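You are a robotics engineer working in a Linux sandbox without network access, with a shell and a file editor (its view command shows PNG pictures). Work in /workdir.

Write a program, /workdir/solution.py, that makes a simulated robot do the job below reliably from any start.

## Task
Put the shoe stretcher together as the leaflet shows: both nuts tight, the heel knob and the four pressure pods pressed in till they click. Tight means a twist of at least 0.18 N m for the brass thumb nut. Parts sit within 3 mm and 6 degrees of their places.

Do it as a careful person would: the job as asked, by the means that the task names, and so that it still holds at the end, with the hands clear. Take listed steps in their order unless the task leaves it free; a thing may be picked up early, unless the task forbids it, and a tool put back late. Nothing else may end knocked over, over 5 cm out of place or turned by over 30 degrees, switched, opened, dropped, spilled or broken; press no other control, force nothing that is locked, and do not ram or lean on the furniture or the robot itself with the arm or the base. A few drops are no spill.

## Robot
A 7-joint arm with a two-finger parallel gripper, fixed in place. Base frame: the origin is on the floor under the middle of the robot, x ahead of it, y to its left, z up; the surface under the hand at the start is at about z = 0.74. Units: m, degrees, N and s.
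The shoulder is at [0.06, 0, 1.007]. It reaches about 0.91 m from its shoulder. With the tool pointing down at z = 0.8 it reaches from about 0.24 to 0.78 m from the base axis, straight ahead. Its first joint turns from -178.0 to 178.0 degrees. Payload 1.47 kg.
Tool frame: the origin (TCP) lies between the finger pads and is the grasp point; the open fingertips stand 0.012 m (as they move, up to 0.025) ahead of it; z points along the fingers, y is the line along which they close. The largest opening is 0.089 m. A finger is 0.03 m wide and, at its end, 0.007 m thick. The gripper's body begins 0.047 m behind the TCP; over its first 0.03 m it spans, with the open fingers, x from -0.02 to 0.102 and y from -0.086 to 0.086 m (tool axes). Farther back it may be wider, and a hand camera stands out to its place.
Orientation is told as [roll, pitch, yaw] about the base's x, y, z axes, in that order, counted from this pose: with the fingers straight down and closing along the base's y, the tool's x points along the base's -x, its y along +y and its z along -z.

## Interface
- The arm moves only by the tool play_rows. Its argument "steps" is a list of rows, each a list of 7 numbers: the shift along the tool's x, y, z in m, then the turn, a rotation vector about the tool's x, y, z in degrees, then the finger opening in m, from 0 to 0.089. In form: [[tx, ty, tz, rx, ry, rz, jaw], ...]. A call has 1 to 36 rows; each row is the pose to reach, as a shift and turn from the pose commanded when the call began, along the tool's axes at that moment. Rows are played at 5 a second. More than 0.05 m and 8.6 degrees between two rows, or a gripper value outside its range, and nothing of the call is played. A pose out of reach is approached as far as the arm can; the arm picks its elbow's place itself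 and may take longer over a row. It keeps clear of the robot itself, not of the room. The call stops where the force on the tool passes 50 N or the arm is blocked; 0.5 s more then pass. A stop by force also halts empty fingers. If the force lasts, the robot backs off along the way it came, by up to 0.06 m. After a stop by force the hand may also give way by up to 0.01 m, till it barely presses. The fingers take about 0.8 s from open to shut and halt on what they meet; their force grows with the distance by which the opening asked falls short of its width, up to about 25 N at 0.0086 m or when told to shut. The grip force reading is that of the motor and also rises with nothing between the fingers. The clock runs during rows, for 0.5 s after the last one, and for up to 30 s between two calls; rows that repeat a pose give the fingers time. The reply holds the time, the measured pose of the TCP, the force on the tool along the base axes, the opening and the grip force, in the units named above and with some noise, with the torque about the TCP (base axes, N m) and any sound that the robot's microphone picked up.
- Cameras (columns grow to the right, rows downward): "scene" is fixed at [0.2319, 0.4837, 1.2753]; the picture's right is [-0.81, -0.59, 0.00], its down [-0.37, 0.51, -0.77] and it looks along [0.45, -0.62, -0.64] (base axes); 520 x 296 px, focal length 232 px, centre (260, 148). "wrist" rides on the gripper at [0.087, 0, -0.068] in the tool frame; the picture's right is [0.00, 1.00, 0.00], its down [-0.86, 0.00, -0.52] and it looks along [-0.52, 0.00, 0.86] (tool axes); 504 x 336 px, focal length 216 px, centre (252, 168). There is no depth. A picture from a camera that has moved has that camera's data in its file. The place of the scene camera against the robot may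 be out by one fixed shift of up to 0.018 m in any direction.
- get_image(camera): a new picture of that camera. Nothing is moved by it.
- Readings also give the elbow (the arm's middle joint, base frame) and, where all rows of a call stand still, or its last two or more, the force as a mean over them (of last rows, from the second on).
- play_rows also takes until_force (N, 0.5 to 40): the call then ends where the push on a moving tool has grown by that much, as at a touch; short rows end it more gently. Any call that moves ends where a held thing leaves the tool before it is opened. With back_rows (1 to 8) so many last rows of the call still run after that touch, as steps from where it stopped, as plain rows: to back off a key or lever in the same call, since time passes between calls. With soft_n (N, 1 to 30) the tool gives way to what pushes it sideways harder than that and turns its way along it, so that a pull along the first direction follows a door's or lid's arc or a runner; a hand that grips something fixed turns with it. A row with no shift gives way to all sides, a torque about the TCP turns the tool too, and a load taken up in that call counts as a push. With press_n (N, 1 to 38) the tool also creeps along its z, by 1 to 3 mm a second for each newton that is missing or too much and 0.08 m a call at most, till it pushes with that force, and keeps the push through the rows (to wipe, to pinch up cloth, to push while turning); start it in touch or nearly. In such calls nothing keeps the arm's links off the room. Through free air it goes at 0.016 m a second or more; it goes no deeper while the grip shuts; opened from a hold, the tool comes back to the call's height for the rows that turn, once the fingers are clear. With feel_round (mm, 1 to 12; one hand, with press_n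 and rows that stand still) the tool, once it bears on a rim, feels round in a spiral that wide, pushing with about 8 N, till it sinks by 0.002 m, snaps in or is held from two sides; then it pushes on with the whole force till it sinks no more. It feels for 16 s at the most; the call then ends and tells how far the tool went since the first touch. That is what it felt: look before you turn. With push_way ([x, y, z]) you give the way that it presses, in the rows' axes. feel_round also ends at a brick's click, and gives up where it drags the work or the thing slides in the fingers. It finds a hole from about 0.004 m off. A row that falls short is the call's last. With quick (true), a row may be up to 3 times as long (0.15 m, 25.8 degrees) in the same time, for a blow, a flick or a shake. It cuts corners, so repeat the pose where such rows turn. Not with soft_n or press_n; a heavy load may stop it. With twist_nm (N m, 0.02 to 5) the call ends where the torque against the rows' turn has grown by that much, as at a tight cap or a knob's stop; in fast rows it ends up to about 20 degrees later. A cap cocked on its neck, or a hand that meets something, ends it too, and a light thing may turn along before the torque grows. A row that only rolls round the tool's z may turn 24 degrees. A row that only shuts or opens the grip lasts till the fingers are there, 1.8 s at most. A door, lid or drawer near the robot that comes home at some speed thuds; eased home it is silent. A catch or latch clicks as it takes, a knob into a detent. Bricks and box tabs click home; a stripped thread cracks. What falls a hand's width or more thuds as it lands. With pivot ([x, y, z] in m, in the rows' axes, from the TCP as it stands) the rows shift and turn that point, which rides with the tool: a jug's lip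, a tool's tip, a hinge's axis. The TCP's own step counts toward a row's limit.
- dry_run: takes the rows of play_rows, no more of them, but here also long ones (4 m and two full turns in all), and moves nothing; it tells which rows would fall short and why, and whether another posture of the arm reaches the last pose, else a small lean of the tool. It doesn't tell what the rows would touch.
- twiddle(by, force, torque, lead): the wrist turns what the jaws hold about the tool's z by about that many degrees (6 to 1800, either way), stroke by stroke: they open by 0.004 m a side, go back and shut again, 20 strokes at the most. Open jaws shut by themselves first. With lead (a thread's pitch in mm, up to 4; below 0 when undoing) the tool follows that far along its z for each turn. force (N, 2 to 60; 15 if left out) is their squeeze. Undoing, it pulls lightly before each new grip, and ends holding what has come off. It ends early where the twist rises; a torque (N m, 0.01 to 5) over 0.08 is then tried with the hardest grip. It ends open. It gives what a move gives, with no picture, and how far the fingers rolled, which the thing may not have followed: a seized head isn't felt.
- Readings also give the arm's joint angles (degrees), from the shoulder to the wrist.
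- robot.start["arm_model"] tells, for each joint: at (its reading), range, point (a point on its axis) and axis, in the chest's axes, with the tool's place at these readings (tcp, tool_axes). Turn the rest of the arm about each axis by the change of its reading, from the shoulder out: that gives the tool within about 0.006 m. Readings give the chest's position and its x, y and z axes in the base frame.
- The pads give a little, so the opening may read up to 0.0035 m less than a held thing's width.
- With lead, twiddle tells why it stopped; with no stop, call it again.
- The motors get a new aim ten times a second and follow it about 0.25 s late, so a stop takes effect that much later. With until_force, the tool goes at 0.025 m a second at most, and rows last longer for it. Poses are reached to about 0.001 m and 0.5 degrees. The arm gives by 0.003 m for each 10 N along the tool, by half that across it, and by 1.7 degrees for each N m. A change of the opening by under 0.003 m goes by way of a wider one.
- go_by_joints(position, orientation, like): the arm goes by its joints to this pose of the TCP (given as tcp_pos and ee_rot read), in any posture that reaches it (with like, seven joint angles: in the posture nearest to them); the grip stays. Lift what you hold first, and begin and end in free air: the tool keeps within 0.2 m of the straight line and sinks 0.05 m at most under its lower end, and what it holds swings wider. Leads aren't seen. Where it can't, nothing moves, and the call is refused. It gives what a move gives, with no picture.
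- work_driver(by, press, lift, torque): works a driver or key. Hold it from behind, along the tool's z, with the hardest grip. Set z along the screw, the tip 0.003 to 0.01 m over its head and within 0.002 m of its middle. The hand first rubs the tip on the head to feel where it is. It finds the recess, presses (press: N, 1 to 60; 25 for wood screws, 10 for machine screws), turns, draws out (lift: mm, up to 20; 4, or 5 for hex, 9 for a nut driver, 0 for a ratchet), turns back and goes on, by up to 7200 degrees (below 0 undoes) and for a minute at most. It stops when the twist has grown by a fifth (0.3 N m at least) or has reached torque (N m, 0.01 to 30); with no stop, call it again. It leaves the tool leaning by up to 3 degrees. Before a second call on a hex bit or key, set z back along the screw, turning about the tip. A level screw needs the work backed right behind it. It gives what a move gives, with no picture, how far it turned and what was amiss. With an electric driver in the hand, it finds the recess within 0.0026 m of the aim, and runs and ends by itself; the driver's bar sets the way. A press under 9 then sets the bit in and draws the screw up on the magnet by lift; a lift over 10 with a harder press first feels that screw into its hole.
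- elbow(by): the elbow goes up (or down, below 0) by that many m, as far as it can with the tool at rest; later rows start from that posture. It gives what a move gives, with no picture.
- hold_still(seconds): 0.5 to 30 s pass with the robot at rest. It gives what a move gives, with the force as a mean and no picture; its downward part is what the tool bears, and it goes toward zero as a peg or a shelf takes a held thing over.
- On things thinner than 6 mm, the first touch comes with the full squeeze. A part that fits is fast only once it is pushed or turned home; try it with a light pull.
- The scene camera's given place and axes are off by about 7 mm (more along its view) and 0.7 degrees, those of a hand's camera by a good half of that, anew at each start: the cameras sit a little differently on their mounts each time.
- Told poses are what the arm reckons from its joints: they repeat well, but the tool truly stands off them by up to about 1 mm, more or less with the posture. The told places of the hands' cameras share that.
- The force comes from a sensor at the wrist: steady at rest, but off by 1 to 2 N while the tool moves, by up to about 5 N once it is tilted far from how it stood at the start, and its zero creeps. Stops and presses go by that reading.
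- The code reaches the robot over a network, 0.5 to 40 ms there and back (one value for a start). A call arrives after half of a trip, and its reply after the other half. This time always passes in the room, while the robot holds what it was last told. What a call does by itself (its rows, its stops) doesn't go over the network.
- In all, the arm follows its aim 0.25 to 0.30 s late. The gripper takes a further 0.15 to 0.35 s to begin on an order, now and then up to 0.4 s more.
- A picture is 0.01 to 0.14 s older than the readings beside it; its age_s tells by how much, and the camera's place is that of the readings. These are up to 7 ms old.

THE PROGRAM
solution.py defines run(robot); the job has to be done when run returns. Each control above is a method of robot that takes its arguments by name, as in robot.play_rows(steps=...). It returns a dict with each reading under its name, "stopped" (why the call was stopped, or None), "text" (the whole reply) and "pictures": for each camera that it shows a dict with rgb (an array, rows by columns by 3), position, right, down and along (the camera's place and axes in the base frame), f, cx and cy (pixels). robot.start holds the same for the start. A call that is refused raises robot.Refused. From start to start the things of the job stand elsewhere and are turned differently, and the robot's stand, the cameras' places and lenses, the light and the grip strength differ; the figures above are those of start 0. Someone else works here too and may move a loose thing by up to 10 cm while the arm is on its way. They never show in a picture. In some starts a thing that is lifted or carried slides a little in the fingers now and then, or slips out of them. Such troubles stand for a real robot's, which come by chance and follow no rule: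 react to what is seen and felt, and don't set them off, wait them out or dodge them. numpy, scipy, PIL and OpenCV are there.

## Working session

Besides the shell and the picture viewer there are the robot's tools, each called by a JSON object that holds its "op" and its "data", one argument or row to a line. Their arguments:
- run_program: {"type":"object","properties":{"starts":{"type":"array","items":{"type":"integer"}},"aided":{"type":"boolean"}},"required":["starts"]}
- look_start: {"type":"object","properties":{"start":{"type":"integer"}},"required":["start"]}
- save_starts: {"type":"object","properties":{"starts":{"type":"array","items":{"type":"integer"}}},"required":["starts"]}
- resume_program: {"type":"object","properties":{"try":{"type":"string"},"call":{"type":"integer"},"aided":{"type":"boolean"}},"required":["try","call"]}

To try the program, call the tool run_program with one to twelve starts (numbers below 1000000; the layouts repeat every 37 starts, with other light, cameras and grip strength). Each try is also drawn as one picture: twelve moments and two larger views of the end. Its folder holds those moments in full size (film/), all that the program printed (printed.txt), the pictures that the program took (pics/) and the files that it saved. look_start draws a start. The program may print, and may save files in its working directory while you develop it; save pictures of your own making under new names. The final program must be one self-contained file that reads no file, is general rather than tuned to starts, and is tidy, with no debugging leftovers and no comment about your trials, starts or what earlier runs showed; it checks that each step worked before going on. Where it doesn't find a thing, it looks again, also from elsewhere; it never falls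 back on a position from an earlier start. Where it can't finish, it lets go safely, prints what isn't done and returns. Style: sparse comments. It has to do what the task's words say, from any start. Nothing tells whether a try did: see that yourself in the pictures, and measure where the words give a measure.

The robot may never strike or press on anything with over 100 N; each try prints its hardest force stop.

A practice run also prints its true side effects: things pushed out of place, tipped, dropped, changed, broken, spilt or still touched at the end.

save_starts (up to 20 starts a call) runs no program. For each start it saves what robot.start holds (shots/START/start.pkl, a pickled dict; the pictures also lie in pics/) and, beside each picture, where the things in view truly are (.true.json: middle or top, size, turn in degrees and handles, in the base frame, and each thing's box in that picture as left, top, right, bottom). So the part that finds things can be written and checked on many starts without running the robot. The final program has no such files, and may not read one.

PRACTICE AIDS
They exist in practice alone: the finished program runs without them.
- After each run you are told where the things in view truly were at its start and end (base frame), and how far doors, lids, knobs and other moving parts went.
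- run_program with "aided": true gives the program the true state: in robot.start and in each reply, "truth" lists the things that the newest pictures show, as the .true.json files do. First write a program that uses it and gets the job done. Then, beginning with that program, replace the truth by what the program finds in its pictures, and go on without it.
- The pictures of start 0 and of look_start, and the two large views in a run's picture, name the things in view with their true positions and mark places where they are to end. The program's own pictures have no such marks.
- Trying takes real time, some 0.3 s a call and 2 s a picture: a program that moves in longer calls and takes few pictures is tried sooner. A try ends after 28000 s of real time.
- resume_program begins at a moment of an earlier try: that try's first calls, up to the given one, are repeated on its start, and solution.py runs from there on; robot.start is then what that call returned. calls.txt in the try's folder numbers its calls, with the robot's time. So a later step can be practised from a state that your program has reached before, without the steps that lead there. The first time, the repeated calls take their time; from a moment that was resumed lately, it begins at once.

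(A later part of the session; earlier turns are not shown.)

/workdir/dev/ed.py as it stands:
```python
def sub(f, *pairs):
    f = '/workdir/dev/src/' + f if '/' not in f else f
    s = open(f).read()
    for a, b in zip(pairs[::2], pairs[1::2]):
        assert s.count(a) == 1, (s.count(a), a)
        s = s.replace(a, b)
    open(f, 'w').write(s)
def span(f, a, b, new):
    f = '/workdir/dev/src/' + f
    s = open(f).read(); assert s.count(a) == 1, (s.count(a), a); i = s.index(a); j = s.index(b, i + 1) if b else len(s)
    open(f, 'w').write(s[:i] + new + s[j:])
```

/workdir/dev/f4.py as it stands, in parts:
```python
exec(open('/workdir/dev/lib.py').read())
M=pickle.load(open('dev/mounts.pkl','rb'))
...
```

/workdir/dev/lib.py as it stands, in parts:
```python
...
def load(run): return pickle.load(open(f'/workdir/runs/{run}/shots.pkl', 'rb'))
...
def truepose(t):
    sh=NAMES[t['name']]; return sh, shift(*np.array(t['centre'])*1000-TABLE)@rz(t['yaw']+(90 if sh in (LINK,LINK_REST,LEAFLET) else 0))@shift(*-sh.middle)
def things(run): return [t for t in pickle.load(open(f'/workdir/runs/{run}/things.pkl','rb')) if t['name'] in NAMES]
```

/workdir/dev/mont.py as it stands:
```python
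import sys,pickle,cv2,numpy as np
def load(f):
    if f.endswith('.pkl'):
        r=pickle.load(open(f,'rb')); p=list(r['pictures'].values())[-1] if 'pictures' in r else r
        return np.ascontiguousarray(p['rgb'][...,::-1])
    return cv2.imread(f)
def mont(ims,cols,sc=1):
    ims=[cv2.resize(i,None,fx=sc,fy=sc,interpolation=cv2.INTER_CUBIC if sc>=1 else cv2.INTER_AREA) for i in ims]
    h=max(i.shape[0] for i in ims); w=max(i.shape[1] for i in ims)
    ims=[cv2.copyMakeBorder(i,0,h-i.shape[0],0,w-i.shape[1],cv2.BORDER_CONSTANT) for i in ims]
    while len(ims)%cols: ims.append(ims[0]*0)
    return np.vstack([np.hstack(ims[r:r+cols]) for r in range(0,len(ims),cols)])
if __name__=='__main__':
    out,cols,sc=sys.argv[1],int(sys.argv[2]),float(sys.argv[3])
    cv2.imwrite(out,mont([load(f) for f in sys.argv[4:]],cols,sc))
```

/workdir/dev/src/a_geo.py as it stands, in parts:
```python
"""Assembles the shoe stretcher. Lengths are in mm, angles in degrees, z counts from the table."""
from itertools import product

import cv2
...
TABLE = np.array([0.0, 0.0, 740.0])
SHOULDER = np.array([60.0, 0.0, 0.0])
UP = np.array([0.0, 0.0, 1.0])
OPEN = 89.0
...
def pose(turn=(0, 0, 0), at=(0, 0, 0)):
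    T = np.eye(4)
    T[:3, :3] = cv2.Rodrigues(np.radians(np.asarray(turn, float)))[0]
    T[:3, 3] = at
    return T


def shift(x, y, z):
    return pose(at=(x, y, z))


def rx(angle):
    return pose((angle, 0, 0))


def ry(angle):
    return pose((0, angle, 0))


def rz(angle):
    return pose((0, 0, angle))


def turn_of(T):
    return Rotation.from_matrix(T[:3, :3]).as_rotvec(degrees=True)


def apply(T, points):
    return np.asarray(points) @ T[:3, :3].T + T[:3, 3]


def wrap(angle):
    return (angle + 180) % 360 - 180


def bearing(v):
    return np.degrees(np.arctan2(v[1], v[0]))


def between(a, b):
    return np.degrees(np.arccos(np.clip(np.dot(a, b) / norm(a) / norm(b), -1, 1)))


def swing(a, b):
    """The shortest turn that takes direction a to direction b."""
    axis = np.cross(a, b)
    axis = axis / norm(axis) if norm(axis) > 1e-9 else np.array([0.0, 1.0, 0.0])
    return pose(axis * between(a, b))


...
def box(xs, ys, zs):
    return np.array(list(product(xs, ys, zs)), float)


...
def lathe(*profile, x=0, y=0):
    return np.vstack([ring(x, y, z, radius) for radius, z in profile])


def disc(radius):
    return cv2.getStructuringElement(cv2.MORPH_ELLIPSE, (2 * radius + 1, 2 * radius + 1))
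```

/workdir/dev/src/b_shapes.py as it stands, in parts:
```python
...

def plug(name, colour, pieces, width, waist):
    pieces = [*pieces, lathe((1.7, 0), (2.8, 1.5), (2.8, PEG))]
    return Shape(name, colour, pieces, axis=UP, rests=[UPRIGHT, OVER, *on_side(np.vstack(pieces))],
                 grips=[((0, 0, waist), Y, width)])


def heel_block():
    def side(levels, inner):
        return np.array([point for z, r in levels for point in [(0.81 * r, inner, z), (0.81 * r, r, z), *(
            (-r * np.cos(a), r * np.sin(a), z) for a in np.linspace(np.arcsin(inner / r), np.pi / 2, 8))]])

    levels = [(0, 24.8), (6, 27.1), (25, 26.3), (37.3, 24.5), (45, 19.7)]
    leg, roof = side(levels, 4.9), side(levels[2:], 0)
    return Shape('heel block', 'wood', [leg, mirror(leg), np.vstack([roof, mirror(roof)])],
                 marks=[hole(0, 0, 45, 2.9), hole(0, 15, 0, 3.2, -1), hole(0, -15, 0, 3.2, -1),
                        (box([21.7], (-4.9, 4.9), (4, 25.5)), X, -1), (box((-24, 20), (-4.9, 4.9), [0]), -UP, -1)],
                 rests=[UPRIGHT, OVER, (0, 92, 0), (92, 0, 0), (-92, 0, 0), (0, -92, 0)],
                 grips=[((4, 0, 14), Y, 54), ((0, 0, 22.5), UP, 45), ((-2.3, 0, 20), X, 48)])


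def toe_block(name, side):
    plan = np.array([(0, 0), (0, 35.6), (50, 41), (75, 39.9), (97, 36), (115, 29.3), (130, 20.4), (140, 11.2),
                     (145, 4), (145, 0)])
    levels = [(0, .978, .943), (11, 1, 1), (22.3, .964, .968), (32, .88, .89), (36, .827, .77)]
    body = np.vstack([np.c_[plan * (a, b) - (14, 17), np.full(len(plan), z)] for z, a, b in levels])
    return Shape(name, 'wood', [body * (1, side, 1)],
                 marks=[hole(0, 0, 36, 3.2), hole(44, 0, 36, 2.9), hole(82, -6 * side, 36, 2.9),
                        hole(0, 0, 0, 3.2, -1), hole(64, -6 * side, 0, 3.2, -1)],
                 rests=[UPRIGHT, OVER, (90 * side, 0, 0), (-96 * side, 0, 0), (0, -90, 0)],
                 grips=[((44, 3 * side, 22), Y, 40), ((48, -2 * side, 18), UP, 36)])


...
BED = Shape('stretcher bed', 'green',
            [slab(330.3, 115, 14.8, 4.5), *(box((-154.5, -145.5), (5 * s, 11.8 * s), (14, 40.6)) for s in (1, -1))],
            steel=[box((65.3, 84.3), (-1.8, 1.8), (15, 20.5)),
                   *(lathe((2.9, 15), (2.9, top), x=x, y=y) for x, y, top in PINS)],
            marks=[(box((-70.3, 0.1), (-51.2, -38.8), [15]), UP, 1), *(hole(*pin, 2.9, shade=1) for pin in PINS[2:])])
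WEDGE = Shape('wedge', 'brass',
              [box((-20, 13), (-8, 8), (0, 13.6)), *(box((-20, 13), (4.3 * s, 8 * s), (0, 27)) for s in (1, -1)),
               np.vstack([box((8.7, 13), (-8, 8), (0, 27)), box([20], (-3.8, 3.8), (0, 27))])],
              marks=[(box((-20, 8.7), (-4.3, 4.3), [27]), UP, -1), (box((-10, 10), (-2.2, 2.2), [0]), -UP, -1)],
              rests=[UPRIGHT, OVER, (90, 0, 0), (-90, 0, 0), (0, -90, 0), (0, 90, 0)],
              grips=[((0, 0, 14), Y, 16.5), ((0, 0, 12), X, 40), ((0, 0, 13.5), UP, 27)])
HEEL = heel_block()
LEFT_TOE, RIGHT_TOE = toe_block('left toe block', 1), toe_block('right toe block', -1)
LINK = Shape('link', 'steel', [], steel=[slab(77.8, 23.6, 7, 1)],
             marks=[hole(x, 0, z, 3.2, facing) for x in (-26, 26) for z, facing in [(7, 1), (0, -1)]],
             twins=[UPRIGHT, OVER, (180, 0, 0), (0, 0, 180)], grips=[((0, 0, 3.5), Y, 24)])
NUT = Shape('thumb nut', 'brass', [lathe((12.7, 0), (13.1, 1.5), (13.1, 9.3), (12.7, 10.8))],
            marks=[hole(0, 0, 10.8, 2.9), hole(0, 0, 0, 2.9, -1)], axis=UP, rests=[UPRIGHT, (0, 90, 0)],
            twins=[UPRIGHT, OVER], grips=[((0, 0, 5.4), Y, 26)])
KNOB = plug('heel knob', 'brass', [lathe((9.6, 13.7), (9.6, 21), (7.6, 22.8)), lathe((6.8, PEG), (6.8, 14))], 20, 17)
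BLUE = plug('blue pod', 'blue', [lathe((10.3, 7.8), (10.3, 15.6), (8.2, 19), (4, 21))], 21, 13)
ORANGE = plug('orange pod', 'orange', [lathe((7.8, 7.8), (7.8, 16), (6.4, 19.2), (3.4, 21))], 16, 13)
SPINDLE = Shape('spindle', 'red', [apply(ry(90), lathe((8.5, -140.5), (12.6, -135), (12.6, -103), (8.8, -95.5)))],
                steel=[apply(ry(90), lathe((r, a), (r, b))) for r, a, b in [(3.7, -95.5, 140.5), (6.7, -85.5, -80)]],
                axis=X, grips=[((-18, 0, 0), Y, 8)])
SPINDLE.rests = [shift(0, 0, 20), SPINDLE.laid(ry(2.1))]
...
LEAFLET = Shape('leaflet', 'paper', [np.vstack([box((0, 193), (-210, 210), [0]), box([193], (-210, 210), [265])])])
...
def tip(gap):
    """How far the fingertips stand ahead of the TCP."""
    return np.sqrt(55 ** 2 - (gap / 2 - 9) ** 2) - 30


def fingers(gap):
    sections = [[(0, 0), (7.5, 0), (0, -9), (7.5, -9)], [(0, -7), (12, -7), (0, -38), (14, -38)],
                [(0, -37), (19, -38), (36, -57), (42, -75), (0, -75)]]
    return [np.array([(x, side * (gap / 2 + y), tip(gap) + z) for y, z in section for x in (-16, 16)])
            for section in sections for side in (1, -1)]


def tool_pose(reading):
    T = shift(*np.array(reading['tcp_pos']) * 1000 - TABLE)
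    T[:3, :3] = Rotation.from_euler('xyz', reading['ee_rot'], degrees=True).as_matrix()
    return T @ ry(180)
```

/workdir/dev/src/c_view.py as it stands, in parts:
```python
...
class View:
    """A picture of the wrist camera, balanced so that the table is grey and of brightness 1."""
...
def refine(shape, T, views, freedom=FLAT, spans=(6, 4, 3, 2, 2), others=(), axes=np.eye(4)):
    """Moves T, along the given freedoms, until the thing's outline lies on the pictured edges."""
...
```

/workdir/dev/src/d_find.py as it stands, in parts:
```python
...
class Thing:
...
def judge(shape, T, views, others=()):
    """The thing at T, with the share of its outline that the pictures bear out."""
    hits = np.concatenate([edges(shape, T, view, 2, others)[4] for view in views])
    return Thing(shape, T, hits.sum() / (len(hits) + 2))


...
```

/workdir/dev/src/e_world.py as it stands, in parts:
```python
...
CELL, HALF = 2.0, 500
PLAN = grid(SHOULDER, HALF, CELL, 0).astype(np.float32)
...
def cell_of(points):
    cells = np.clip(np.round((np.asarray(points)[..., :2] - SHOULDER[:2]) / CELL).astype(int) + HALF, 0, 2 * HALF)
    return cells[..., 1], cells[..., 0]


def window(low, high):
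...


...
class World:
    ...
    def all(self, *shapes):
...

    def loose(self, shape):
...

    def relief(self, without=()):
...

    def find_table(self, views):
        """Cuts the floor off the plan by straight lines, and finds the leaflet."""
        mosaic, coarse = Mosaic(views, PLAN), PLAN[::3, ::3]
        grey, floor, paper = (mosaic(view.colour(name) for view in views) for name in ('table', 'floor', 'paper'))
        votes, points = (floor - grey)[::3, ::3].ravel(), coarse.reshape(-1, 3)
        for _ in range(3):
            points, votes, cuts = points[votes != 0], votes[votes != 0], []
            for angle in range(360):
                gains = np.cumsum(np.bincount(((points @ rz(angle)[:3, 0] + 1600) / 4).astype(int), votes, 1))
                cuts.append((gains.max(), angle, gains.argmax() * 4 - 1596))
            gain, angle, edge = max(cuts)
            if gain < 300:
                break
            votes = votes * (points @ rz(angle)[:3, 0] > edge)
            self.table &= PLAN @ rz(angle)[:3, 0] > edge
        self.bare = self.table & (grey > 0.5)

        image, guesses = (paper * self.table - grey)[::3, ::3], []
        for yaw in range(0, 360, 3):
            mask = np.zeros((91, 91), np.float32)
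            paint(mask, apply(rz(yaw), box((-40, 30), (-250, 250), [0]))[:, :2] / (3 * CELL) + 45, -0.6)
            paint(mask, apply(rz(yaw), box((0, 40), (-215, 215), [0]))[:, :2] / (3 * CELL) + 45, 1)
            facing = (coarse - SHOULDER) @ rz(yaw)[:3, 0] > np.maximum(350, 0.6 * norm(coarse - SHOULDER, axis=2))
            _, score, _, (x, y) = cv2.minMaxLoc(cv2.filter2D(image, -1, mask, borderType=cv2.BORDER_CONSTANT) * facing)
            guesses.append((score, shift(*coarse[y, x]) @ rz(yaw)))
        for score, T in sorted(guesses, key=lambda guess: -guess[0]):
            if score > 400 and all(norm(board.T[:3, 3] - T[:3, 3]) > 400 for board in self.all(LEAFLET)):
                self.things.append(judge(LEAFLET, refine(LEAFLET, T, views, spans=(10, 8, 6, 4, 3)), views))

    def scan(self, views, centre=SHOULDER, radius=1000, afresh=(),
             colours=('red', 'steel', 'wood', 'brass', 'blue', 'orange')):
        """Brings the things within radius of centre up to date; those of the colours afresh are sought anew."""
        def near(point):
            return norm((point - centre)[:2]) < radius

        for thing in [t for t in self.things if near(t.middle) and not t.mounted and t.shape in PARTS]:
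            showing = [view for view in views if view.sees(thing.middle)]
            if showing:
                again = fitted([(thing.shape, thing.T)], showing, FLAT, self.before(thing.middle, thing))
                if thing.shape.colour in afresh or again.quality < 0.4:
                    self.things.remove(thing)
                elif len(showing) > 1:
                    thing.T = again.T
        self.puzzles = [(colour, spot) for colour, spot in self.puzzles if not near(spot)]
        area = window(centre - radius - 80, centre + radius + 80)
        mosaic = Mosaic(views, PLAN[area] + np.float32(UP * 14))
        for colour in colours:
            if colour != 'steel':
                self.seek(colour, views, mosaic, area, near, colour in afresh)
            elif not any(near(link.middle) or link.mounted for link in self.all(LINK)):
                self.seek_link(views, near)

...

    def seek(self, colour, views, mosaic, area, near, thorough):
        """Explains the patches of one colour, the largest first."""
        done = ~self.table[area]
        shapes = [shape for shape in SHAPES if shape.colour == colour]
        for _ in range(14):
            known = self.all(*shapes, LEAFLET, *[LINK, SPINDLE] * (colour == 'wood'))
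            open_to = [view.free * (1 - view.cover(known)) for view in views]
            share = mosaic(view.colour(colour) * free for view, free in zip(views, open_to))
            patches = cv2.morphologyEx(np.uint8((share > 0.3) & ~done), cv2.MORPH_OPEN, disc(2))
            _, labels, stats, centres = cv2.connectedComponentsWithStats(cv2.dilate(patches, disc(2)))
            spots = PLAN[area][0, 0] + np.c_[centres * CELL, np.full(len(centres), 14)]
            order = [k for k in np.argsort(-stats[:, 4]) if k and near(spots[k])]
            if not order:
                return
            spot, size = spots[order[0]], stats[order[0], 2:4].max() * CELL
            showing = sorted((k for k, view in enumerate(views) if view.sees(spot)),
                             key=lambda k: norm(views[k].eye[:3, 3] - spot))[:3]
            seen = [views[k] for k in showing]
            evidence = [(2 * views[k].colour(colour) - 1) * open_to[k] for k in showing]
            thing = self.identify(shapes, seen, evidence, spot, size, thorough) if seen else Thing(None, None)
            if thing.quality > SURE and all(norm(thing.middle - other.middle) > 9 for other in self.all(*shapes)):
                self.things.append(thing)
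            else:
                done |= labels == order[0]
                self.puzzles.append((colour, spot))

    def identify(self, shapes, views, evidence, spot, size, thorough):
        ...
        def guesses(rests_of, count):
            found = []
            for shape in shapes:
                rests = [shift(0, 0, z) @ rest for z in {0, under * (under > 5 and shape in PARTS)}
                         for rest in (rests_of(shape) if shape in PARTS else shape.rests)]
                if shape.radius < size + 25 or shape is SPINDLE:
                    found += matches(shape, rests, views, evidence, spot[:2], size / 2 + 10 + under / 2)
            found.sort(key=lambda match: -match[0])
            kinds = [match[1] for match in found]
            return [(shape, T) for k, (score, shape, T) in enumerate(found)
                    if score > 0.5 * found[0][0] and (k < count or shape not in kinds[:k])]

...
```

```bash
cd /workdir; export OMP_NUM_THREADS=1 OPENBLAS_NUM_THREADS=1
PYTHONPATH=dev python3 - <<'E'
from ed import *
sub('e_world.py',"""                self.things.append(judge(LEAFLET, refine(LEAFLET, T, views, spans=(10, 8, 6, 4, 3)), views))
""","""                board = judge(LEAFLET, refine(LEAFLET, T, views, spans=(10, 8, 6, 4, 3)), views)
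                self.things += [board] * int(board.quality > 0.45)
""",
"""if thing.shape.colour in afresh or again.quality < 0.4:""","""if again.quality < 0.4 or in_focus(thing.shape.colour, thing.middle):""",
"""            return norm((point - centre)[:2]) < radius
""","""            return norm((point - centre)[:2]) < radius

        def in_focus(colour, point):
            return colour == afresh and norm((point - centre)[:2]) < (150 if colour == 'red' else 45)
""","afresh=(),","afresh=None,","those of the colours afresh are sought anew.","one of colour afresh at the centre is sought anew.",
"area, near, colour in afresh)","area, near, in_focus)","area, near, thorough):","area, near, in_focus):",
"thing = self.identify(shapes, seen, evidence, spot, size, thorough) if seen else Thing(None, None)","thing = self.identify(shapes, seen, evidence, spot, size, in_focus(colour, spot))",
"if shape.radius < size + 25 or shape is SPINDLE:","if views and (shape.radius < size + 25 or shape is SPINDLE):")
sub('b_shapes.py',
"def plug(name, colour, pieces, width, waist):","def plug(name, colour, pieces, width, waist):",
"grips=[((0, 0, waist), Y, width)])","grips=[(box([0], [0], waist), Y, width)])",
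"grips=[((4, 0, 14), Y, 54), ((0, 0, 22.5), UP, 45), ((-2.3, 0, 20), X, 48)])","""grips=[(box((2, 10), [0], (10, 20)), Y, 54), (box((-10, 10), (-10, 10), [22.5]), UP, 45),
                        (box([-2.3], (-6, 6), (10, 26)), X, 48)])""",
"grips=[((44, 3 * side, 22), Y, 40), ((48, -2 * side, 18), UP, 36)])","""grips=[(box((36, 56), [3 * side], (12, 26)), Y, 40),
                        (box((25, 70), (-11 * side, 7 * side), [18]), UP, 36)])""",
"grips=[((0, 0, 14), Y, 16.5), ((0, 0, 12), X, 40), ((0, 0, 13.5), UP, 27)])","""grips=[(box((-10, 10), [0], (7, 20)), Y, 16.5), (box([0], (-2, 2), (5, 20)), X, 40),
                     (box((-10, 10), (-4, 4), [13.5]), UP, 27)])""",
"grips=[((0, 0, 3.5), Y, 24)])","grips=[(box((-12, 12), [0], (1, 6)), Y, 24)])",
"grips=[((0, 0, 5.4), Y, 26)])","grips=[(box([0], [0], (1, 10)), Y, 26)])",
"], 20, 17)","], 20, (14, 21))","], 21, 13)","], 21, (8, 16))","], 16, 13)","], 16, (8, 16))",
"grips=[((-18, 0, 0), Y, 8)])","grips=[(box([-18], [0], [0]), Y, 8)])")
E
cat > dev/src/f_arm.py <<'E'
# ---------------------------------------------------------------- the arm

DOWN = rx(180)
PALM = [box((-20, 102), (-55, 55), (-77, -47)), box((0, 108), (-50, 50), (-110, -77)),
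        lathe((40, -77), (40, -150), (48, -160), (48, -290))]


def skin(piece, spacing):
    """Points spread over the faces of a convex piece."""
    points = []
    for a, b, c in piece[ConvexHull(piece).simplices]:
        n = int(2 * max(norm(b - a), norm(c - a)) / spacing) + 1
        u, v = np.array(np.tril_indices(n + 1))[..., None] / n
        points.append(a + (1 - u) * (b - a) + v * (c - a))
    points = np.vstack([piece, *points])
    return points[np.unique(np.round(points / spacing), axis=0, return_index=True)[1]]


@cache
def hand_skin(gap):
    pieces = fingers(gap)
    return np.vstack([skin(p, 3) for p in pieces[:4]] + [skin(p, 7) for p in pieces[4:] + PALM[:2]] + [skin(PALM[2], 15)])


def clearance(T, points, relief):
    points = apply(T, points)
    return (points[:, 2] - relief[cell_of(points)]).min()


def blend(A, B, share):
    T = A @ pose(turn_of(inv(A) @ B) * share)
    T[:3, 3] += (B[:3, 3] - A[:3, 3]) * share
    return T


class Kinematics:
    """The arm with its elbow up, kept well inside its joints' ranges."""
    LOW, HIGH = np.array([(-165, 165), (-100, 105), (-1, 1), (8, 146), (-140, 140), (14, 150), (-160, 160)]).T

    def __init__(self, start):
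        model = start['arm_model']
        chest = shift(*np.array(start['chest position']) * 1000 - TABLE)
        chest[:3, :3] = np.transpose(start['chest axes'])
        self.zero, self.points = np.array(model['at']), apply(chest, np.array(model['point']) * 1000)
        self.axes = np.array(model['axis']) @ chest[:3, :3].T
        self.tool = tool_pose(start)
        self.shoulder = self.points[1]
        x, y, z = apply(inv(self.tool), self.points[5])
        self.wrist_back, self.wrist_aside = -z, np.hypot(x, y)

    def forward(self, joints):
        T, points, axes = np.eye(4), [], []
        for point, axis, angle in zip(self.points, self.axes, joints - self.zero):
            points.append(apply(T, point))
            axes.append(T[:3, :3] @ axis)
            turn = pose(axis * angle)
            turn[:3, 3] = point - turn[:3, :3] @ point
            T = T @ turn
        return T @ self.tool, np.array(points), np.array(axes)

    def in_reach(self, poses):
        """A quick test of many poses, by the distance from shoulder to wrist."""
        z = poses[..., :3, 2]
        arm = poses[..., :3, 3] - self.wrist_back * z - self.shoulder
        along = (arm * z).sum(-1)
        return np.hypot(along, norm(arm - along[..., None] * z, axis=-1) - self.wrist_aside) < 640

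    def solve(self, T):
        """The joint angles for a tool pose, or None."""
        if not self.in_reach(T):
            return None
        side = bearing(T[:3, 3] - self.wrist_back * T[:3, 2] - self.shoulder)
        heading = bearing((swing(T[:3, 2], -UP) @ T)[:3, 0])
        joints = np.array([side, 15, 0, 85, 0, 70, wrap(side - heading)])
        for _ in range(30):
            now, points, axes = self.forward(joints)
            error = np.r_[T[:3, 3] - now[:3, 3], turn_of(T @ inv(now)) * 4]
            if norm(error) < 0.3:
                joints = wrap(joints)
                return joints if (joints > self.LOW).all() and (joints < self.HIGH).all() and points[5, 2] > 85 else None
            slopes = np.c_[np.radians(np.cross(axes, now[:3, 3] - points)), axes * 4]
            slopes[2] = 0
            step = np.linalg.solve(slopes @ slopes.T + 0.01 * np.eye(7), slopes @ error)
            joints = joints + step * min(1, 25 / np.abs(step).max())
        return None


class Arm:
    """The robot's controls, in this program's units. It also stands for the wrist camera."""

    def __init__(self, robot):
        self.robot, self.jaw, self.heard = robot, OPEN, ''
        self.kinematics = Kinematics(robot.start)
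        self.note(robot.start)
        picture = robot.start['pictures']['wrist']
        eye = shift(*np.array(picture['position']) * 1000 - TABLE)
        eye[:3, :3] = Rotation.from_matrix(np.transpose([picture[k] for k in ('right', 'down', 'along')])).as_matrix()
        self.mount, self.grey = inv(self.T) @ eye, 120

    def note(self, reply):
        self.T, self.gap, self.stopped = tool_pose(reply), reply['finger_gap'] * 1000, reply['stopped'] or ''
        self.joints, self.force = np.array(reply['joint angles']), np.array(reply.get('mean force', reply['force']))
        self.heard += str(reply.get('sound', ''))

    def look(self):
        return View(self.robot.get_image(camera='wrist')['pictures']['wrist'], self.T, self.gap, self)

    def play(self, poses, **options):
        steps = [inv(self.T) @ T for T in poses]
        rows = [np.r_[step[:3, 3] / 1000, turn_of(step), self.jaw / 1000].round(6).tolist() for step in steps]
        self.note(self.robot.play_rows(steps=rows, **options))

    def follow(self, path, stride, **options):
        """Goes through the poses, by stride mm a row at most. False if something stopped the arm."""
        path = [self.T, *path]
        times = np.cumsum([0] + [max(norm(B[:3, 3] - A[:3, 3]) / stride, norm(turn_of(inv(A) @ B)) / 7.5, 1e-6)
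                                 for A, B in zip(path, path[1:])])
        marks = np.interp(np.linspace(0, times[-1], int(times[-1]) + 2)[1:], times, range(len(path)))
        rows = [blend(path[int(m)], path[min(int(m) + 1, len(path) - 1)], m % 1) for m in marks] + path[-1:]
        for k in range(0, len(rows), 36):
            step = inv(self.T) @ rows[k]
            if norm(step[:3, 3]) > 49 or norm(turn_of(step)) > 8.5:
                return False
            self.play(rows[k:k + 36], **options)
            if self.stopped:
                return False
        return True

    def settle(self, T):
        for _ in range(3):
            off = inv(self.T) @ T
            if (norm(off[:3, 3]) > 0.25 or norm(turn_of(off)) > 0.25) and not self.stopped:
                self.follow([T], 10)

    def grip(self, jaw):
        self.jaw = min(jaw, OPEN)
        self.play([self.T] * 3)

    def press(self, force, rows=5, **options):
        way = self.T[:3, :3].T @ -UP
        self.play([self.T] * rows, press_n=force, push_way=way.round(4).tolist(), **options)

    def swing_to(self, T):
        joints = self.kinematics.solve(T)
        angles = Rotation.from_matrix((T @ ry(180))[:3, :3]).as_euler('xyz', degrees=True)
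        self.note(self.robot.go_by_joints(position=((T[:3, 3] + TABLE) / 1000).tolist(), orientation=angles.tolist(),
                                          like=(self.joints if joints is None else joints).tolist()))

    def raise_elbow(self):
        if abs(self.joints[2]) > 20:
            self.note(self.robot.elbow(by=0.2))


E
cat > dev/src/g_plan.py <<'E'
# ---------------------------------------------------------------- choosing grips

REGRIP = 4.0


@cache
def holds(shape):
    """Every way to hold a part: the tool's pose in the part's frame, the width held, and a cost."""
    poses, widths, costs = [], [], []
    for corners, axis, width in shape.grips:
        middle = corners.mean(0)
        patch = np.vstack([corners, middle, (corners + corners[np.argsort(corners[:, 0])][0]) / 2])
        sides = [*range(-12, 13, 2), *[-24, -18, 18, 24] * int(np.ptp(corners) > 18)]
        offsets = box(sides, [0], np.arange(-6, 14, 1.5) - tip(width))
        for sign, angle in product((1, -1), range(0, 360, 5)):
            turn = swing(Y, axis) @ ry(angle) @ rz(90 - 90 * sign)
            on_pad = (patch - middle) @ turn[:3, :3] - offsets[:, None]
            depth = np.minimum(15 - np.abs(on_pad[..., 0]), tip(width) - on_pad[..., 2]).max(1)
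            nearest = ((shape.points - middle) @ turn[:3, 2]).min() - offsets[:, 2]
            good = (depth >= 3) & (nearest > -41)
            block = np.tile(turn, (good.sum(), 1, 1))
            block[:, :3, 3] = middle + offsets[good] @ turn[:3, :3].T
            poses.append(block)
            widths.append(np.full(len(block), width))
            blind = 1.0 * (shape is SPINDLE and turn[0, 0] > 0)
            costs.append(16 / depth[good] + 0.06 * np.abs(offsets[good, 0]) + blind)
    return np.vstack(poses), np.concatenate(widths), np.concatenate(costs)


def strain(shape, T, relief=None):
    """What each hold costs, by the hand's slant, with the part at T; infinite where the hand has no room."""
    poses, widths, _ = holds(shape)
    up = T[2] @ poses
    pitch, roll = np.degrees(np.arctan2(up[:, 0], -up[:, 2])), np.degrees(np.arcsin(np.clip(up[:, 1], -1, 1)))
    cost = 0.025 * np.abs(pitch) + 0.05 * np.maximum(pitch - 60, 0) + 0.06 * np.abs(roll)
    cost[(pitch < -38) | (pitch > 78) | (np.abs(roll) > 40)] = np.inf
    for width in set(widths):
        index = np.flatnonzero((widths == width) & np.isfinite(cost))
        pieces = fingers(width + 4)
        tips = np.vstack([box((-15.5, -8, 0, 8, 15.5), np.unique(p[:, 1]), [tip(width)]) for p in pieces[:2]])
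        body = np.vstack(pieces[4:] + PALM)
        room = np.minimum((up[index, :3] @ tips.T).min(1) - 1.2, (up[index, :3] @ body.T).min(1) - 5) + up[index, 3]
        cost[index[room < 0]] = np.inf
        if relief is not None:
            index = index[room >= 0]
            tools = T @ poses[index]
            points = tips @ tools[:, :3, :3].transpose(0, 2, 1) + tools[:, None, :3, 3]
            cost[index[(points[..., 2] - relief[cell_of(points)]).min(1) < 1]] = np.inf
    return cost


def alike(shape, T):
    """The poses that are the same as T for a part with this symmetry."""
    poses = [T @ twin for twin in shape.twins]
    if shape.axis is None:
        return poses
    if abs(T[2, :3] @ shape.axis) > 0.97:
        return [P @ pose(shape.axis * spin) for P in poses for spin in range(0, 360, 15)]
    side = np.cross(Y, shape.axis)
    return [P @ pose(shape.axis * (bearing([P[2, :3] @ side, P[2, 1]]) + spin)) for P in poses for spin in (0, 180)]


class Planner:
    """Finds a grip that takes a part to its seat, or else to a spot where it can be gripped better."""

    def __init__(self, world, kinematics, thing, seat):
        self.world, self.kinematics, self.thing, self.shape = world, kinematics, thing, thing.shape
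        self.relief = cv2.dilate(world.relief([thing]), disc(1))
        self.poses, self.widths, self.costs = holds(self.shape)
        self.seats = [(T, self.usable(T) * 4) for T in alike(self.shape, seat)]
        self.rests = [strain(self.shape, rest) for rest in self.shape.rests]
        direct = np.min([cost for _, cost in self.seats], axis=0)
        direct[direct > 2.6] = np.inf
        onward = np.full(len(self.rests), np.inf)
        for _ in range(4):
            self.ends = np.array([direct] + [rest + REGRIP + more for rest, more in zip(self.rests, onward)])
            totals = [rest + self.costs + self.ends.min(0) for rest in self.rests]
            onward, self.next_holds = np.min(totals, axis=1), np.argmin(totals, axis=1)

    def usable(self, T):
        cost = strain(self.shape, T, self.relief)
        index = np.flatnonzero(np.isfinite(cost))
        cost[index[~self.kinematics.in_reach(shift(0, 0, 60) @ T @ self.poses[index])]] = np.inf
        return cost

    def opening(self, T, hold):
        """How wide the fingers can open round the part at T; 0 if the hand cannot be there."""
        tool, width = T @ self.poses[hold], int(self.widths[hold])
        fits = [gap for gap in (width + 4, width + 8, width + 13) if clearance(tool, hand_skin(gap), self.relief) > 0.5]
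        if fits and all(self.kinematics.solve(shift(0, 0, z) @ tool) is not None for z in (0, 60)):
            return max(fits)
        return 0

    def spots(self):
        """Free places on the table, the handiest first."""
        free = cv2.morphologyEx(np.uint8(self.world.bare), cv2.MORPH_CLOSE, disc(12)) & (self.relief == 0)
        for _, spot in self.world.puzzles:
            free[window(spot - 12, spot + 12)] = 0
        room = cv2.distanceTransform(free, cv2.DIST_L2, 5)[::15, ::15] * CELL - self.shape.radius
        places = PLAN[::15, ::15]
        cost = (norm(places - self.thing.middle, axis=2) + np.abs(norm(places - SHOULDER, axis=2) - 480)
                - 4 * np.minimum(room, 70))
        return places[room > 25][np.argsort(cost[room > 25])][:25]

    def end_for(self, end, hold, T):
        """Where the part, taken from T, can be let go, and how wide the fingers may open there."""
        def turning(P):
            heading = wrap(bearing((P @ self.poses[hold])[:3, 0]) - bearing(P[:3, 3] - SHOULDER))
            return norm(turn_of(inv(T) @ P)) + abs(heading)

        if end == 0:
            groups = [[seat for seat, cost in self.seats if cost[hold] < self.ends[0, hold] + 0.5]]
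        else:
            groups = [[shift(*spot) @ rz(yaw) @ self.shape.rests[end - 1] for yaw in range(0, 360, 30)]
                      for spot in self.spots()]
        for places in groups:
            found = [(place, self.opening(place, hold)) for place in sorted(places, key=turning)]
            for place, gap in sorted(found, key=lambda option: -option[1]):
                if gap and (end == 0 or self.opening(place, self.next_holds[end - 1])):
                    return place, gap
        return None

    def plan(self, shunned=()):
        starts, options = alike(self.shape, self.thing.T), []
        for k, T in enumerate(starts):
            tools = T @ self.poses
            heading = np.degrees(np.arctan2(tools[:, 1, 0], tools[:, 0, 0])) - bearing(T[:3, 3] - SHOULDER)
            total = self.usable(T) + self.costs + self.ends + 0.003 * np.abs(wrap(heading))
            for tool in shunned:
                total += 3 * ((norm(tools[:, :3, 3] - tool[:3, 3], axis=1) < 8) & (abs(tools[:, :3, 1] @ tool[:3, 1]) > .9))
            options += [(total[end, hold], k, end, hold) for end, hold in np.argwhere(total < total.min() + 12)]
        failures = [0] * len(self.ends)
        for _, k, end, hold in sorted(options)[:20000]:
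            gap = failures[end] < 25 and self.opening(starts[k], hold)
            found = gap and self.end_for(end, hold, starts[k])
            if found:
                return Plan(starts[k], self.poses[hold], self.widths[hold], gap, *found, end == 0)
            failures[end] += bool(gap) * (1 if end == 0 else 5)
        return None


Plan = namedtuple('Plan', 'start hold width gap end end_gap seats')


E
PYTHONPATH=dev python3 - <<'E'
from ed import *
sub('a_geo.py',"from itertools import product\n","from collections import namedtuple\nfrom functools import cache\nfrom itertools import product\n")
E
cat > dev/f5.py <<'E'
exec(open('/workdir/dev/lib.py').read())
K=Kinematics(pickle.load(open('shots/0/start.pkl','rb'))); print(K.wrist_back,K.wrist_aside,K.shoulder)
for r in (150,170,200,400,690,705,715): print(r,K.solve(shift(60+r,0,40)@DOWN))
W=World(); W.things=[Thing(*truepose(t)) for t in things('011_start0')]; W.bare=PLAN[...,0]>230; B=W.all(BED)[0].T; B[2,3]=0
SEAT={WEDGE:(75,0,15,0),SPINDLE:(-59.5,0,33,0),HEEL:(-100,0,15,0),LEFT_TOE:(24,26,15,12),RIGHT_TOE:(24,-26,15,12),LINK:(24,0,51,7),NUT:(24,26,63.5,0),KNOB:(-100,0,52,0),BLUE:(68,26,43,2),ORANGE:(106,20,43,2)}
def slant(T): u=T[2,:3]; return round(np.degrees(np.arctan2(u[0],-u[2]))),round(np.degrees(np.arcsin(u[1])))
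for sh,s in SEAT.items():
    th=W.loose(sh)[0]; seat=B@shift(s[0],s[1],s[2]+s[3])@rz(90*(sh is LINK)); T0=th.T; m=th.middle
    for k,T in enumerate([T0]+[shift(m[0],m[1],0)@rz(40)@r for r in sh.rests[1:]]+[shift(760,420,0)@sh.rests[0]]):
        th.T=T; out=''; t=time.time()
        for n in range(5):
            p=Planner(W,K,th,seat).plan()
            if p is None: out+=' NONE'; break
            c=apply(inv(p.hold),sh.grips[[g[2] for g in sh.grips].index(p.width)][0].mean(0))
            out+=f' | w{p.width:.0f} {slant(p.start@p.hold)}>{slant(p.end@p.hold)} x{c[0]:.0f} d{tip(p.width)-c[2]:.1f} g{p.gap},{p.end_gap}'
            if p.seats: break
            th.T=p.end; out+=f' t{between(p.end[:3,2],UP):.0f}'
        print(sh.name,f't{between(T[:3,2],UP):.0f}',out,f'{time.time()-t:.1f}s',flush=True)
    th.T=shift(0,0,-s[3])@seat; th.mounted=True
E
python3 dev/f5.py
```

```text
246.90000000000038 76.24447568361134 [ 60.     0.09 267.1 ]
150 None
170 None
200 None
400 [ -0.03   7.78   0.   143.54   0.04  28.7   -0.1 ]
690 [-0.01 57.55  0.   60.55  0.03 61.91 -0.06]
705 [-0.01 62.7   0.   51.2   0.03 66.12 -0.06]
715 [-0.01 67.41  0.   42.58  0.03 70.03 -0.05]
wedge t0  | w40 (0, 0)>(0, 0) x2 d7.5 g53,53 0.5s
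wedge t180  | w16 (55, 0)>(-35, 0) x-2 d1.5 g29,29 t90 | w16 (75, 0)>(-15, 0) x-2 d1.5 g29,20 1.0s
wedge t90  | w40 (60, 0)>(-30, 0) x-8 d-1.5 g53,53 t0 | w40 (0, 0)>(0, 0) x2 d7.5 g53,53 0.5s
wedge t90  | w40 (-20, 0)>(70, 0) x-4 d0.0 g53,53 t0 | w40 (0, 0)>(0, 0) x2 d7.5 g53,53 0.5s
wedge t90  | w16 (55, 0)>(-35, 0) x-2 d1.5 g29,29 t0 | w40 (0, 0)>(0, 0) x2 d7.5 g53,53 0.7s
wedge t90  | w16 (-30, 0)>(60, 0) x-2 d-1.5 g29,29 t0 | w40 (0, 0)>(0, 0) x2 d7.5 g53,53 0.6s
wedge t0  | w16 (30, 0)>(30, 0) x2 d1.5 g29,29 t0 | w40 (0, 0)>(0, 0) x2 d7.5 g53,53 0.6s
spindle t0  | w8 (0, 0)>(0, 0) x0 d13.5 g21,21 t0 | w8 (0, 0)>(0, 0) x0 d13.5 g21,21 t0 | w8 (0, 0)>(0, 0) x0 d13.5 g21,21 t0 | w8 (0, 0)>(0, 0) x0 d13.5 g21,21 t0 | w8 (0, 0)>(0, 0) x0 d13.5 g21,21 t0 1.6s
spindle t2  | w8 (2, 0)>(0, 0) x0 d3.0 g21,21 t0 | w8 (0, 0)>(0, 0) x0 d13.5 g21,21 t0 | w8 (0, 0)>(0, 0) x0 d13.5 g21,21 t0 | w8 (0, 0)>(0, 0) x0 d13.5 g21,21 t0 | w8 (0, 0)>(0, 0) x0 d13.5 g21,21 t0 1.6s
spindle t0  | w8 (-25, 0)>(-25, 0) x0 d4.5 g21,21 t0 | w8 (0, 0)>(0, 0) x0 d13.5 g21,21 t0 | w8 (0, 0)>(0, 0) x0 d13.5 g21,21 t0 | w8 (0, 0)>(0, 0) x0 d13.5 g21,21 t0 | w8 (0, 0)>(0, 0) x0 d13.5 g21,21 t0 1.6s
heel block t0  | w48 (0, 0)>(0, 0) x0 d13.5 g61,61 t0 | w48 (0, 0)>(0, 0) x0 d13.5 g61,61 t0 | w48 (0, 0)>(0, 0) x0 d13.5 g61,61 t0 | w48 (0, 0)>(0, 0) x0 d13.5 g61,61 t0 | w48 (0, 0)>(0, 0) x0 d13.5 g61,61 t0 3.0s
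heel block t180  | w54 (50, 0)>(-38, 0) x0 d7.5 g67,67 t92 | w54 (62, 0)>(-30, 0) x-0 d6.0 g67,67 t0 | w54 (0, 0)>(0, 0) x0 d13.5 g67,67 t0 | w54 (0, 0)>(0, 0) x0 d13.5 g67,67 t0 | w54 (0, 0)>(0, 0) x0 d13.5 g67,67 t0 2.4s
heel block t92  | w54 (-32, 0)>(60, 0) x-4 d4.5 g67,67 t0 | w48 (0, 0)>(0, 0) x0 d13.5 g61,61 t0 | w48 (0, 0)>(0, 0) x0 d13.5 g61,61 t0 | w48 (0, 0)>(0, 0) x0 d13.5 g61,61 t0 | w48 (0, 0)>(0, 0) x0 d13.5 g61,61 t0 2.4s
heel block t92  | w48 (-37, 0)>(55, 0) x-2 d4.5 g61,61 t0 | w48 (0, 0)>(0, 0) x0 d13.5 g61,61 t0 | w48 (0, 0)>(0, 0) x0 d13.5 g61,61 t0 | w48 (0, 0)>(0, 0) x0 d13.5 g61,61 t0 | w48 (0, 0)>(0, 0) x0 d13.5 g61,61 t0 2.4s
heel block t92  | w48 (57, 0)>(-35, 0) x0 d6.0 g61,61 t0 | w48 (0, 0)>(0, 0) x0 d13.5 g61,61 t0 | w48 (0, 0)>(0, 0) x0 d13.5 g61,61 t0 | w48 (0, 0)>(0, 0) x0 d13.5 g61,61 t0 | w48 (0, 0)>(0, 0) x0 d13.5 g61,61 t0 2.5s
heel block t92  | w54 (62, 0)>(-30, 0) x-0 d6.0 g67,67 t0 | w54 (0, 0)>(0, 0) x0 d13.5 g67,67 t0 | w54 (0, 0)>(0, 0) x0 d13.5 g67,67 t0 | w54 (0, 0)>(0, 0) x0 d13.5 g67,67 t0 | w54 (0, 0)>(0, 0) x0 d13.5 g67,67 t0 3.4s
heel block t0  | w54 (35, 0)>(35, 0) x-2 d6.0 g67,67 t0 | w54 (0, 0)>(0, 0) x0 d13.5 g67,67 t0 | w54 (0, 0)>(0, 0) x0 d13.5 g67,67 t0 | w54 (0, 0)>(0, 0) x0 d13.5 g67,67 t0 | w54 (0, 0)>(0, 0) x0 d13.5 g67,67 t0 2.3s
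left toe block t0  | w40 (0, 0)>(0, 0) x6 d3.0 g53,53 0.2s
left toe block t180  | w40 (0, 0)>(0, 0) x0 d9.0 g53,53 t180 | w40 (-30, 0)>(60, 0) x2 d7.5 g53,53 t90 | w40 (75, 0)>(-15, 0) x0 d-1.5 g53,53 1.6s
left toe block t90  | w36 (-35, 0)>(55, 0) x-12 d-6.0 g49,49 t90 | w40 (75, 0)>(-15, 0) x0 d-1.5 g53,53 0.3s
left toe block t96  | w36 (-30, 6)>(60, 0) x4 d7.5 g49,49 t90 | w40 (75, 0)>(-15, 0) x0 d-1.5 g53,53 0.2s
left toe block t90  | w36 (25, 0)>(25, 0) x-0 d-6.0 g49,49 t90 | w40 (75, 0)>(-15, 0) x0 d-1.5 g53,53 3.6s
left toe block t0  | w40 (25, 0)>(25, 0) x4 d-3.0 g53,53 0.1s
right toe block t0  | w40 (-25, 0)>(-25, 0) x-0 d12.0 g53,53 t0 | w40 (0, 0)>(0, 0) x6 d3.0 g53,53 4.9s
right toe block t180  | w40 (-10, 0)>(-10, 0) x-0 d7.5 g53,53 t180 | w40 (-30, 0)>(60, 0) x2 d7.5 g53,53 t90 | w40 (75, 0)>(-15, 0) x0 d-1.5 g53,53 2.9s
right toe block t90  | w36 (-35, 0)>(55, 0) x-12 d-6.0 g49,49 t90 | w40 (75, 0)>(-15, 0) x0 d-1.5 g53,53 0.3s
right toe block t96  | w36 (-30, -6)>(60, 0) x4 d7.5 g49,49 t90 | w40 (75, 0)>(-15, 0) x0 d-1.5 g53,53 0.3s
right toe block t90  | w36 (-35, 0)>(-35, 0) x4 d-6.0 g49,49 t90 | w40 (75, 0)>(-15, 0) x0 d-1.5 g53,53 3.8s
right toe block t0  | w40 (25, 0)>(25, 0) x6 d4.5 g53,53 t0 | w40 (0, 0)>(0, 0) x-8 d3.0 g53,53 0.4s
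link t0  | w24 (0, 0)>(0, 0) x0 d9.0 g37,37 0.3s
link t0  | w24 (70, 0)>(70, 0) x-18 d13.5 g37,37 t0 | w24 (0, 0)>(0, 0) x0 d1.5 g37,37 0.3s
thumb nut t0  | w26 (0, 0)>(0, 0) x0 d3.0 g39,39 0.9s
thumb nut t90  | w26 (75, 0)>(-15, 0) x-6 d4.5 g39,39 0.6s
thumb nut t0  | w26 (25, 0)>(25, 0) x-6 d0.0 g39,39 0.9s
heel knob t0  | w20 (5, 0)>(5, 0) x0 d12.0 g33,33 t0 | w20 (0, 0)>(0, 0) x-0 d12.0 g33,33 t0 | w20 (0, 0)>(0, 0) x0 d12.0 g33,33 t0 | w20 (0, 0)>(0, 0) x-0 d12.0 g33,33 t0 | w20 (0, 0)>(0, 0) x0 d12.0 g33,33 t0 13.8s
heel knob t180  NONE 0.5s
heel knob t64  NONE 0.3s
heel knob t90  NONE 0.3s
heel knob t58  NONE 0.3s
heel knob t0  | w20 (25, 0)>(25, 0) x-2 d3.0 g33,33 0.7s
blue pod t0  | w21 (-25, 0)>(-25, 0) x8 d1.5 g34,34 34.1s
blue pod t180  | w21 (-25, 0)>(-25, 0) x8 d4.5 g34,34 t180 | w21 (-15, 0)>(75, 0) x-8 d1.5 g34,34 t90 | w21 (75, 0)>(-15, 0) x-8 d0.0 g34,29 25.7s
blue pod t42  | w21 (47, 0)>(5, 0) x-4 d-0.0 g34,34 0.7s
blue pod t90  NONE 3.5s
blue pod t0  | w21 (25, 0)>(25, 0) x-4 d-0.0 g34,34 0.6s
orange pod t0  | w16 (0, 0)>(0, 0) x-0 d4.5 g29,29 0.8s
orange pod t180  | w16 (-15, 0)>(75, 0) x-10 d0.0 g29,29 t90 | w16 (75, 0)>(-15, 0) x-10 d0.0 g29,29 1.4s
orange pod t52  | w16 (42, 0)>(-10, 0) x-8 d3.0 g29,29 0.4s
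orange pod t90  | w16 (0, 0)>(38, 0) x-10 d4.5 g20,29 t52 | w16 (47, 0)>(-5, 0) x-8 d3.0 g29,29 0.8s
orange pod t0  | w16 (25, 0)>(25, 0) x-4 d-0.0 g29,29 0.8s
```

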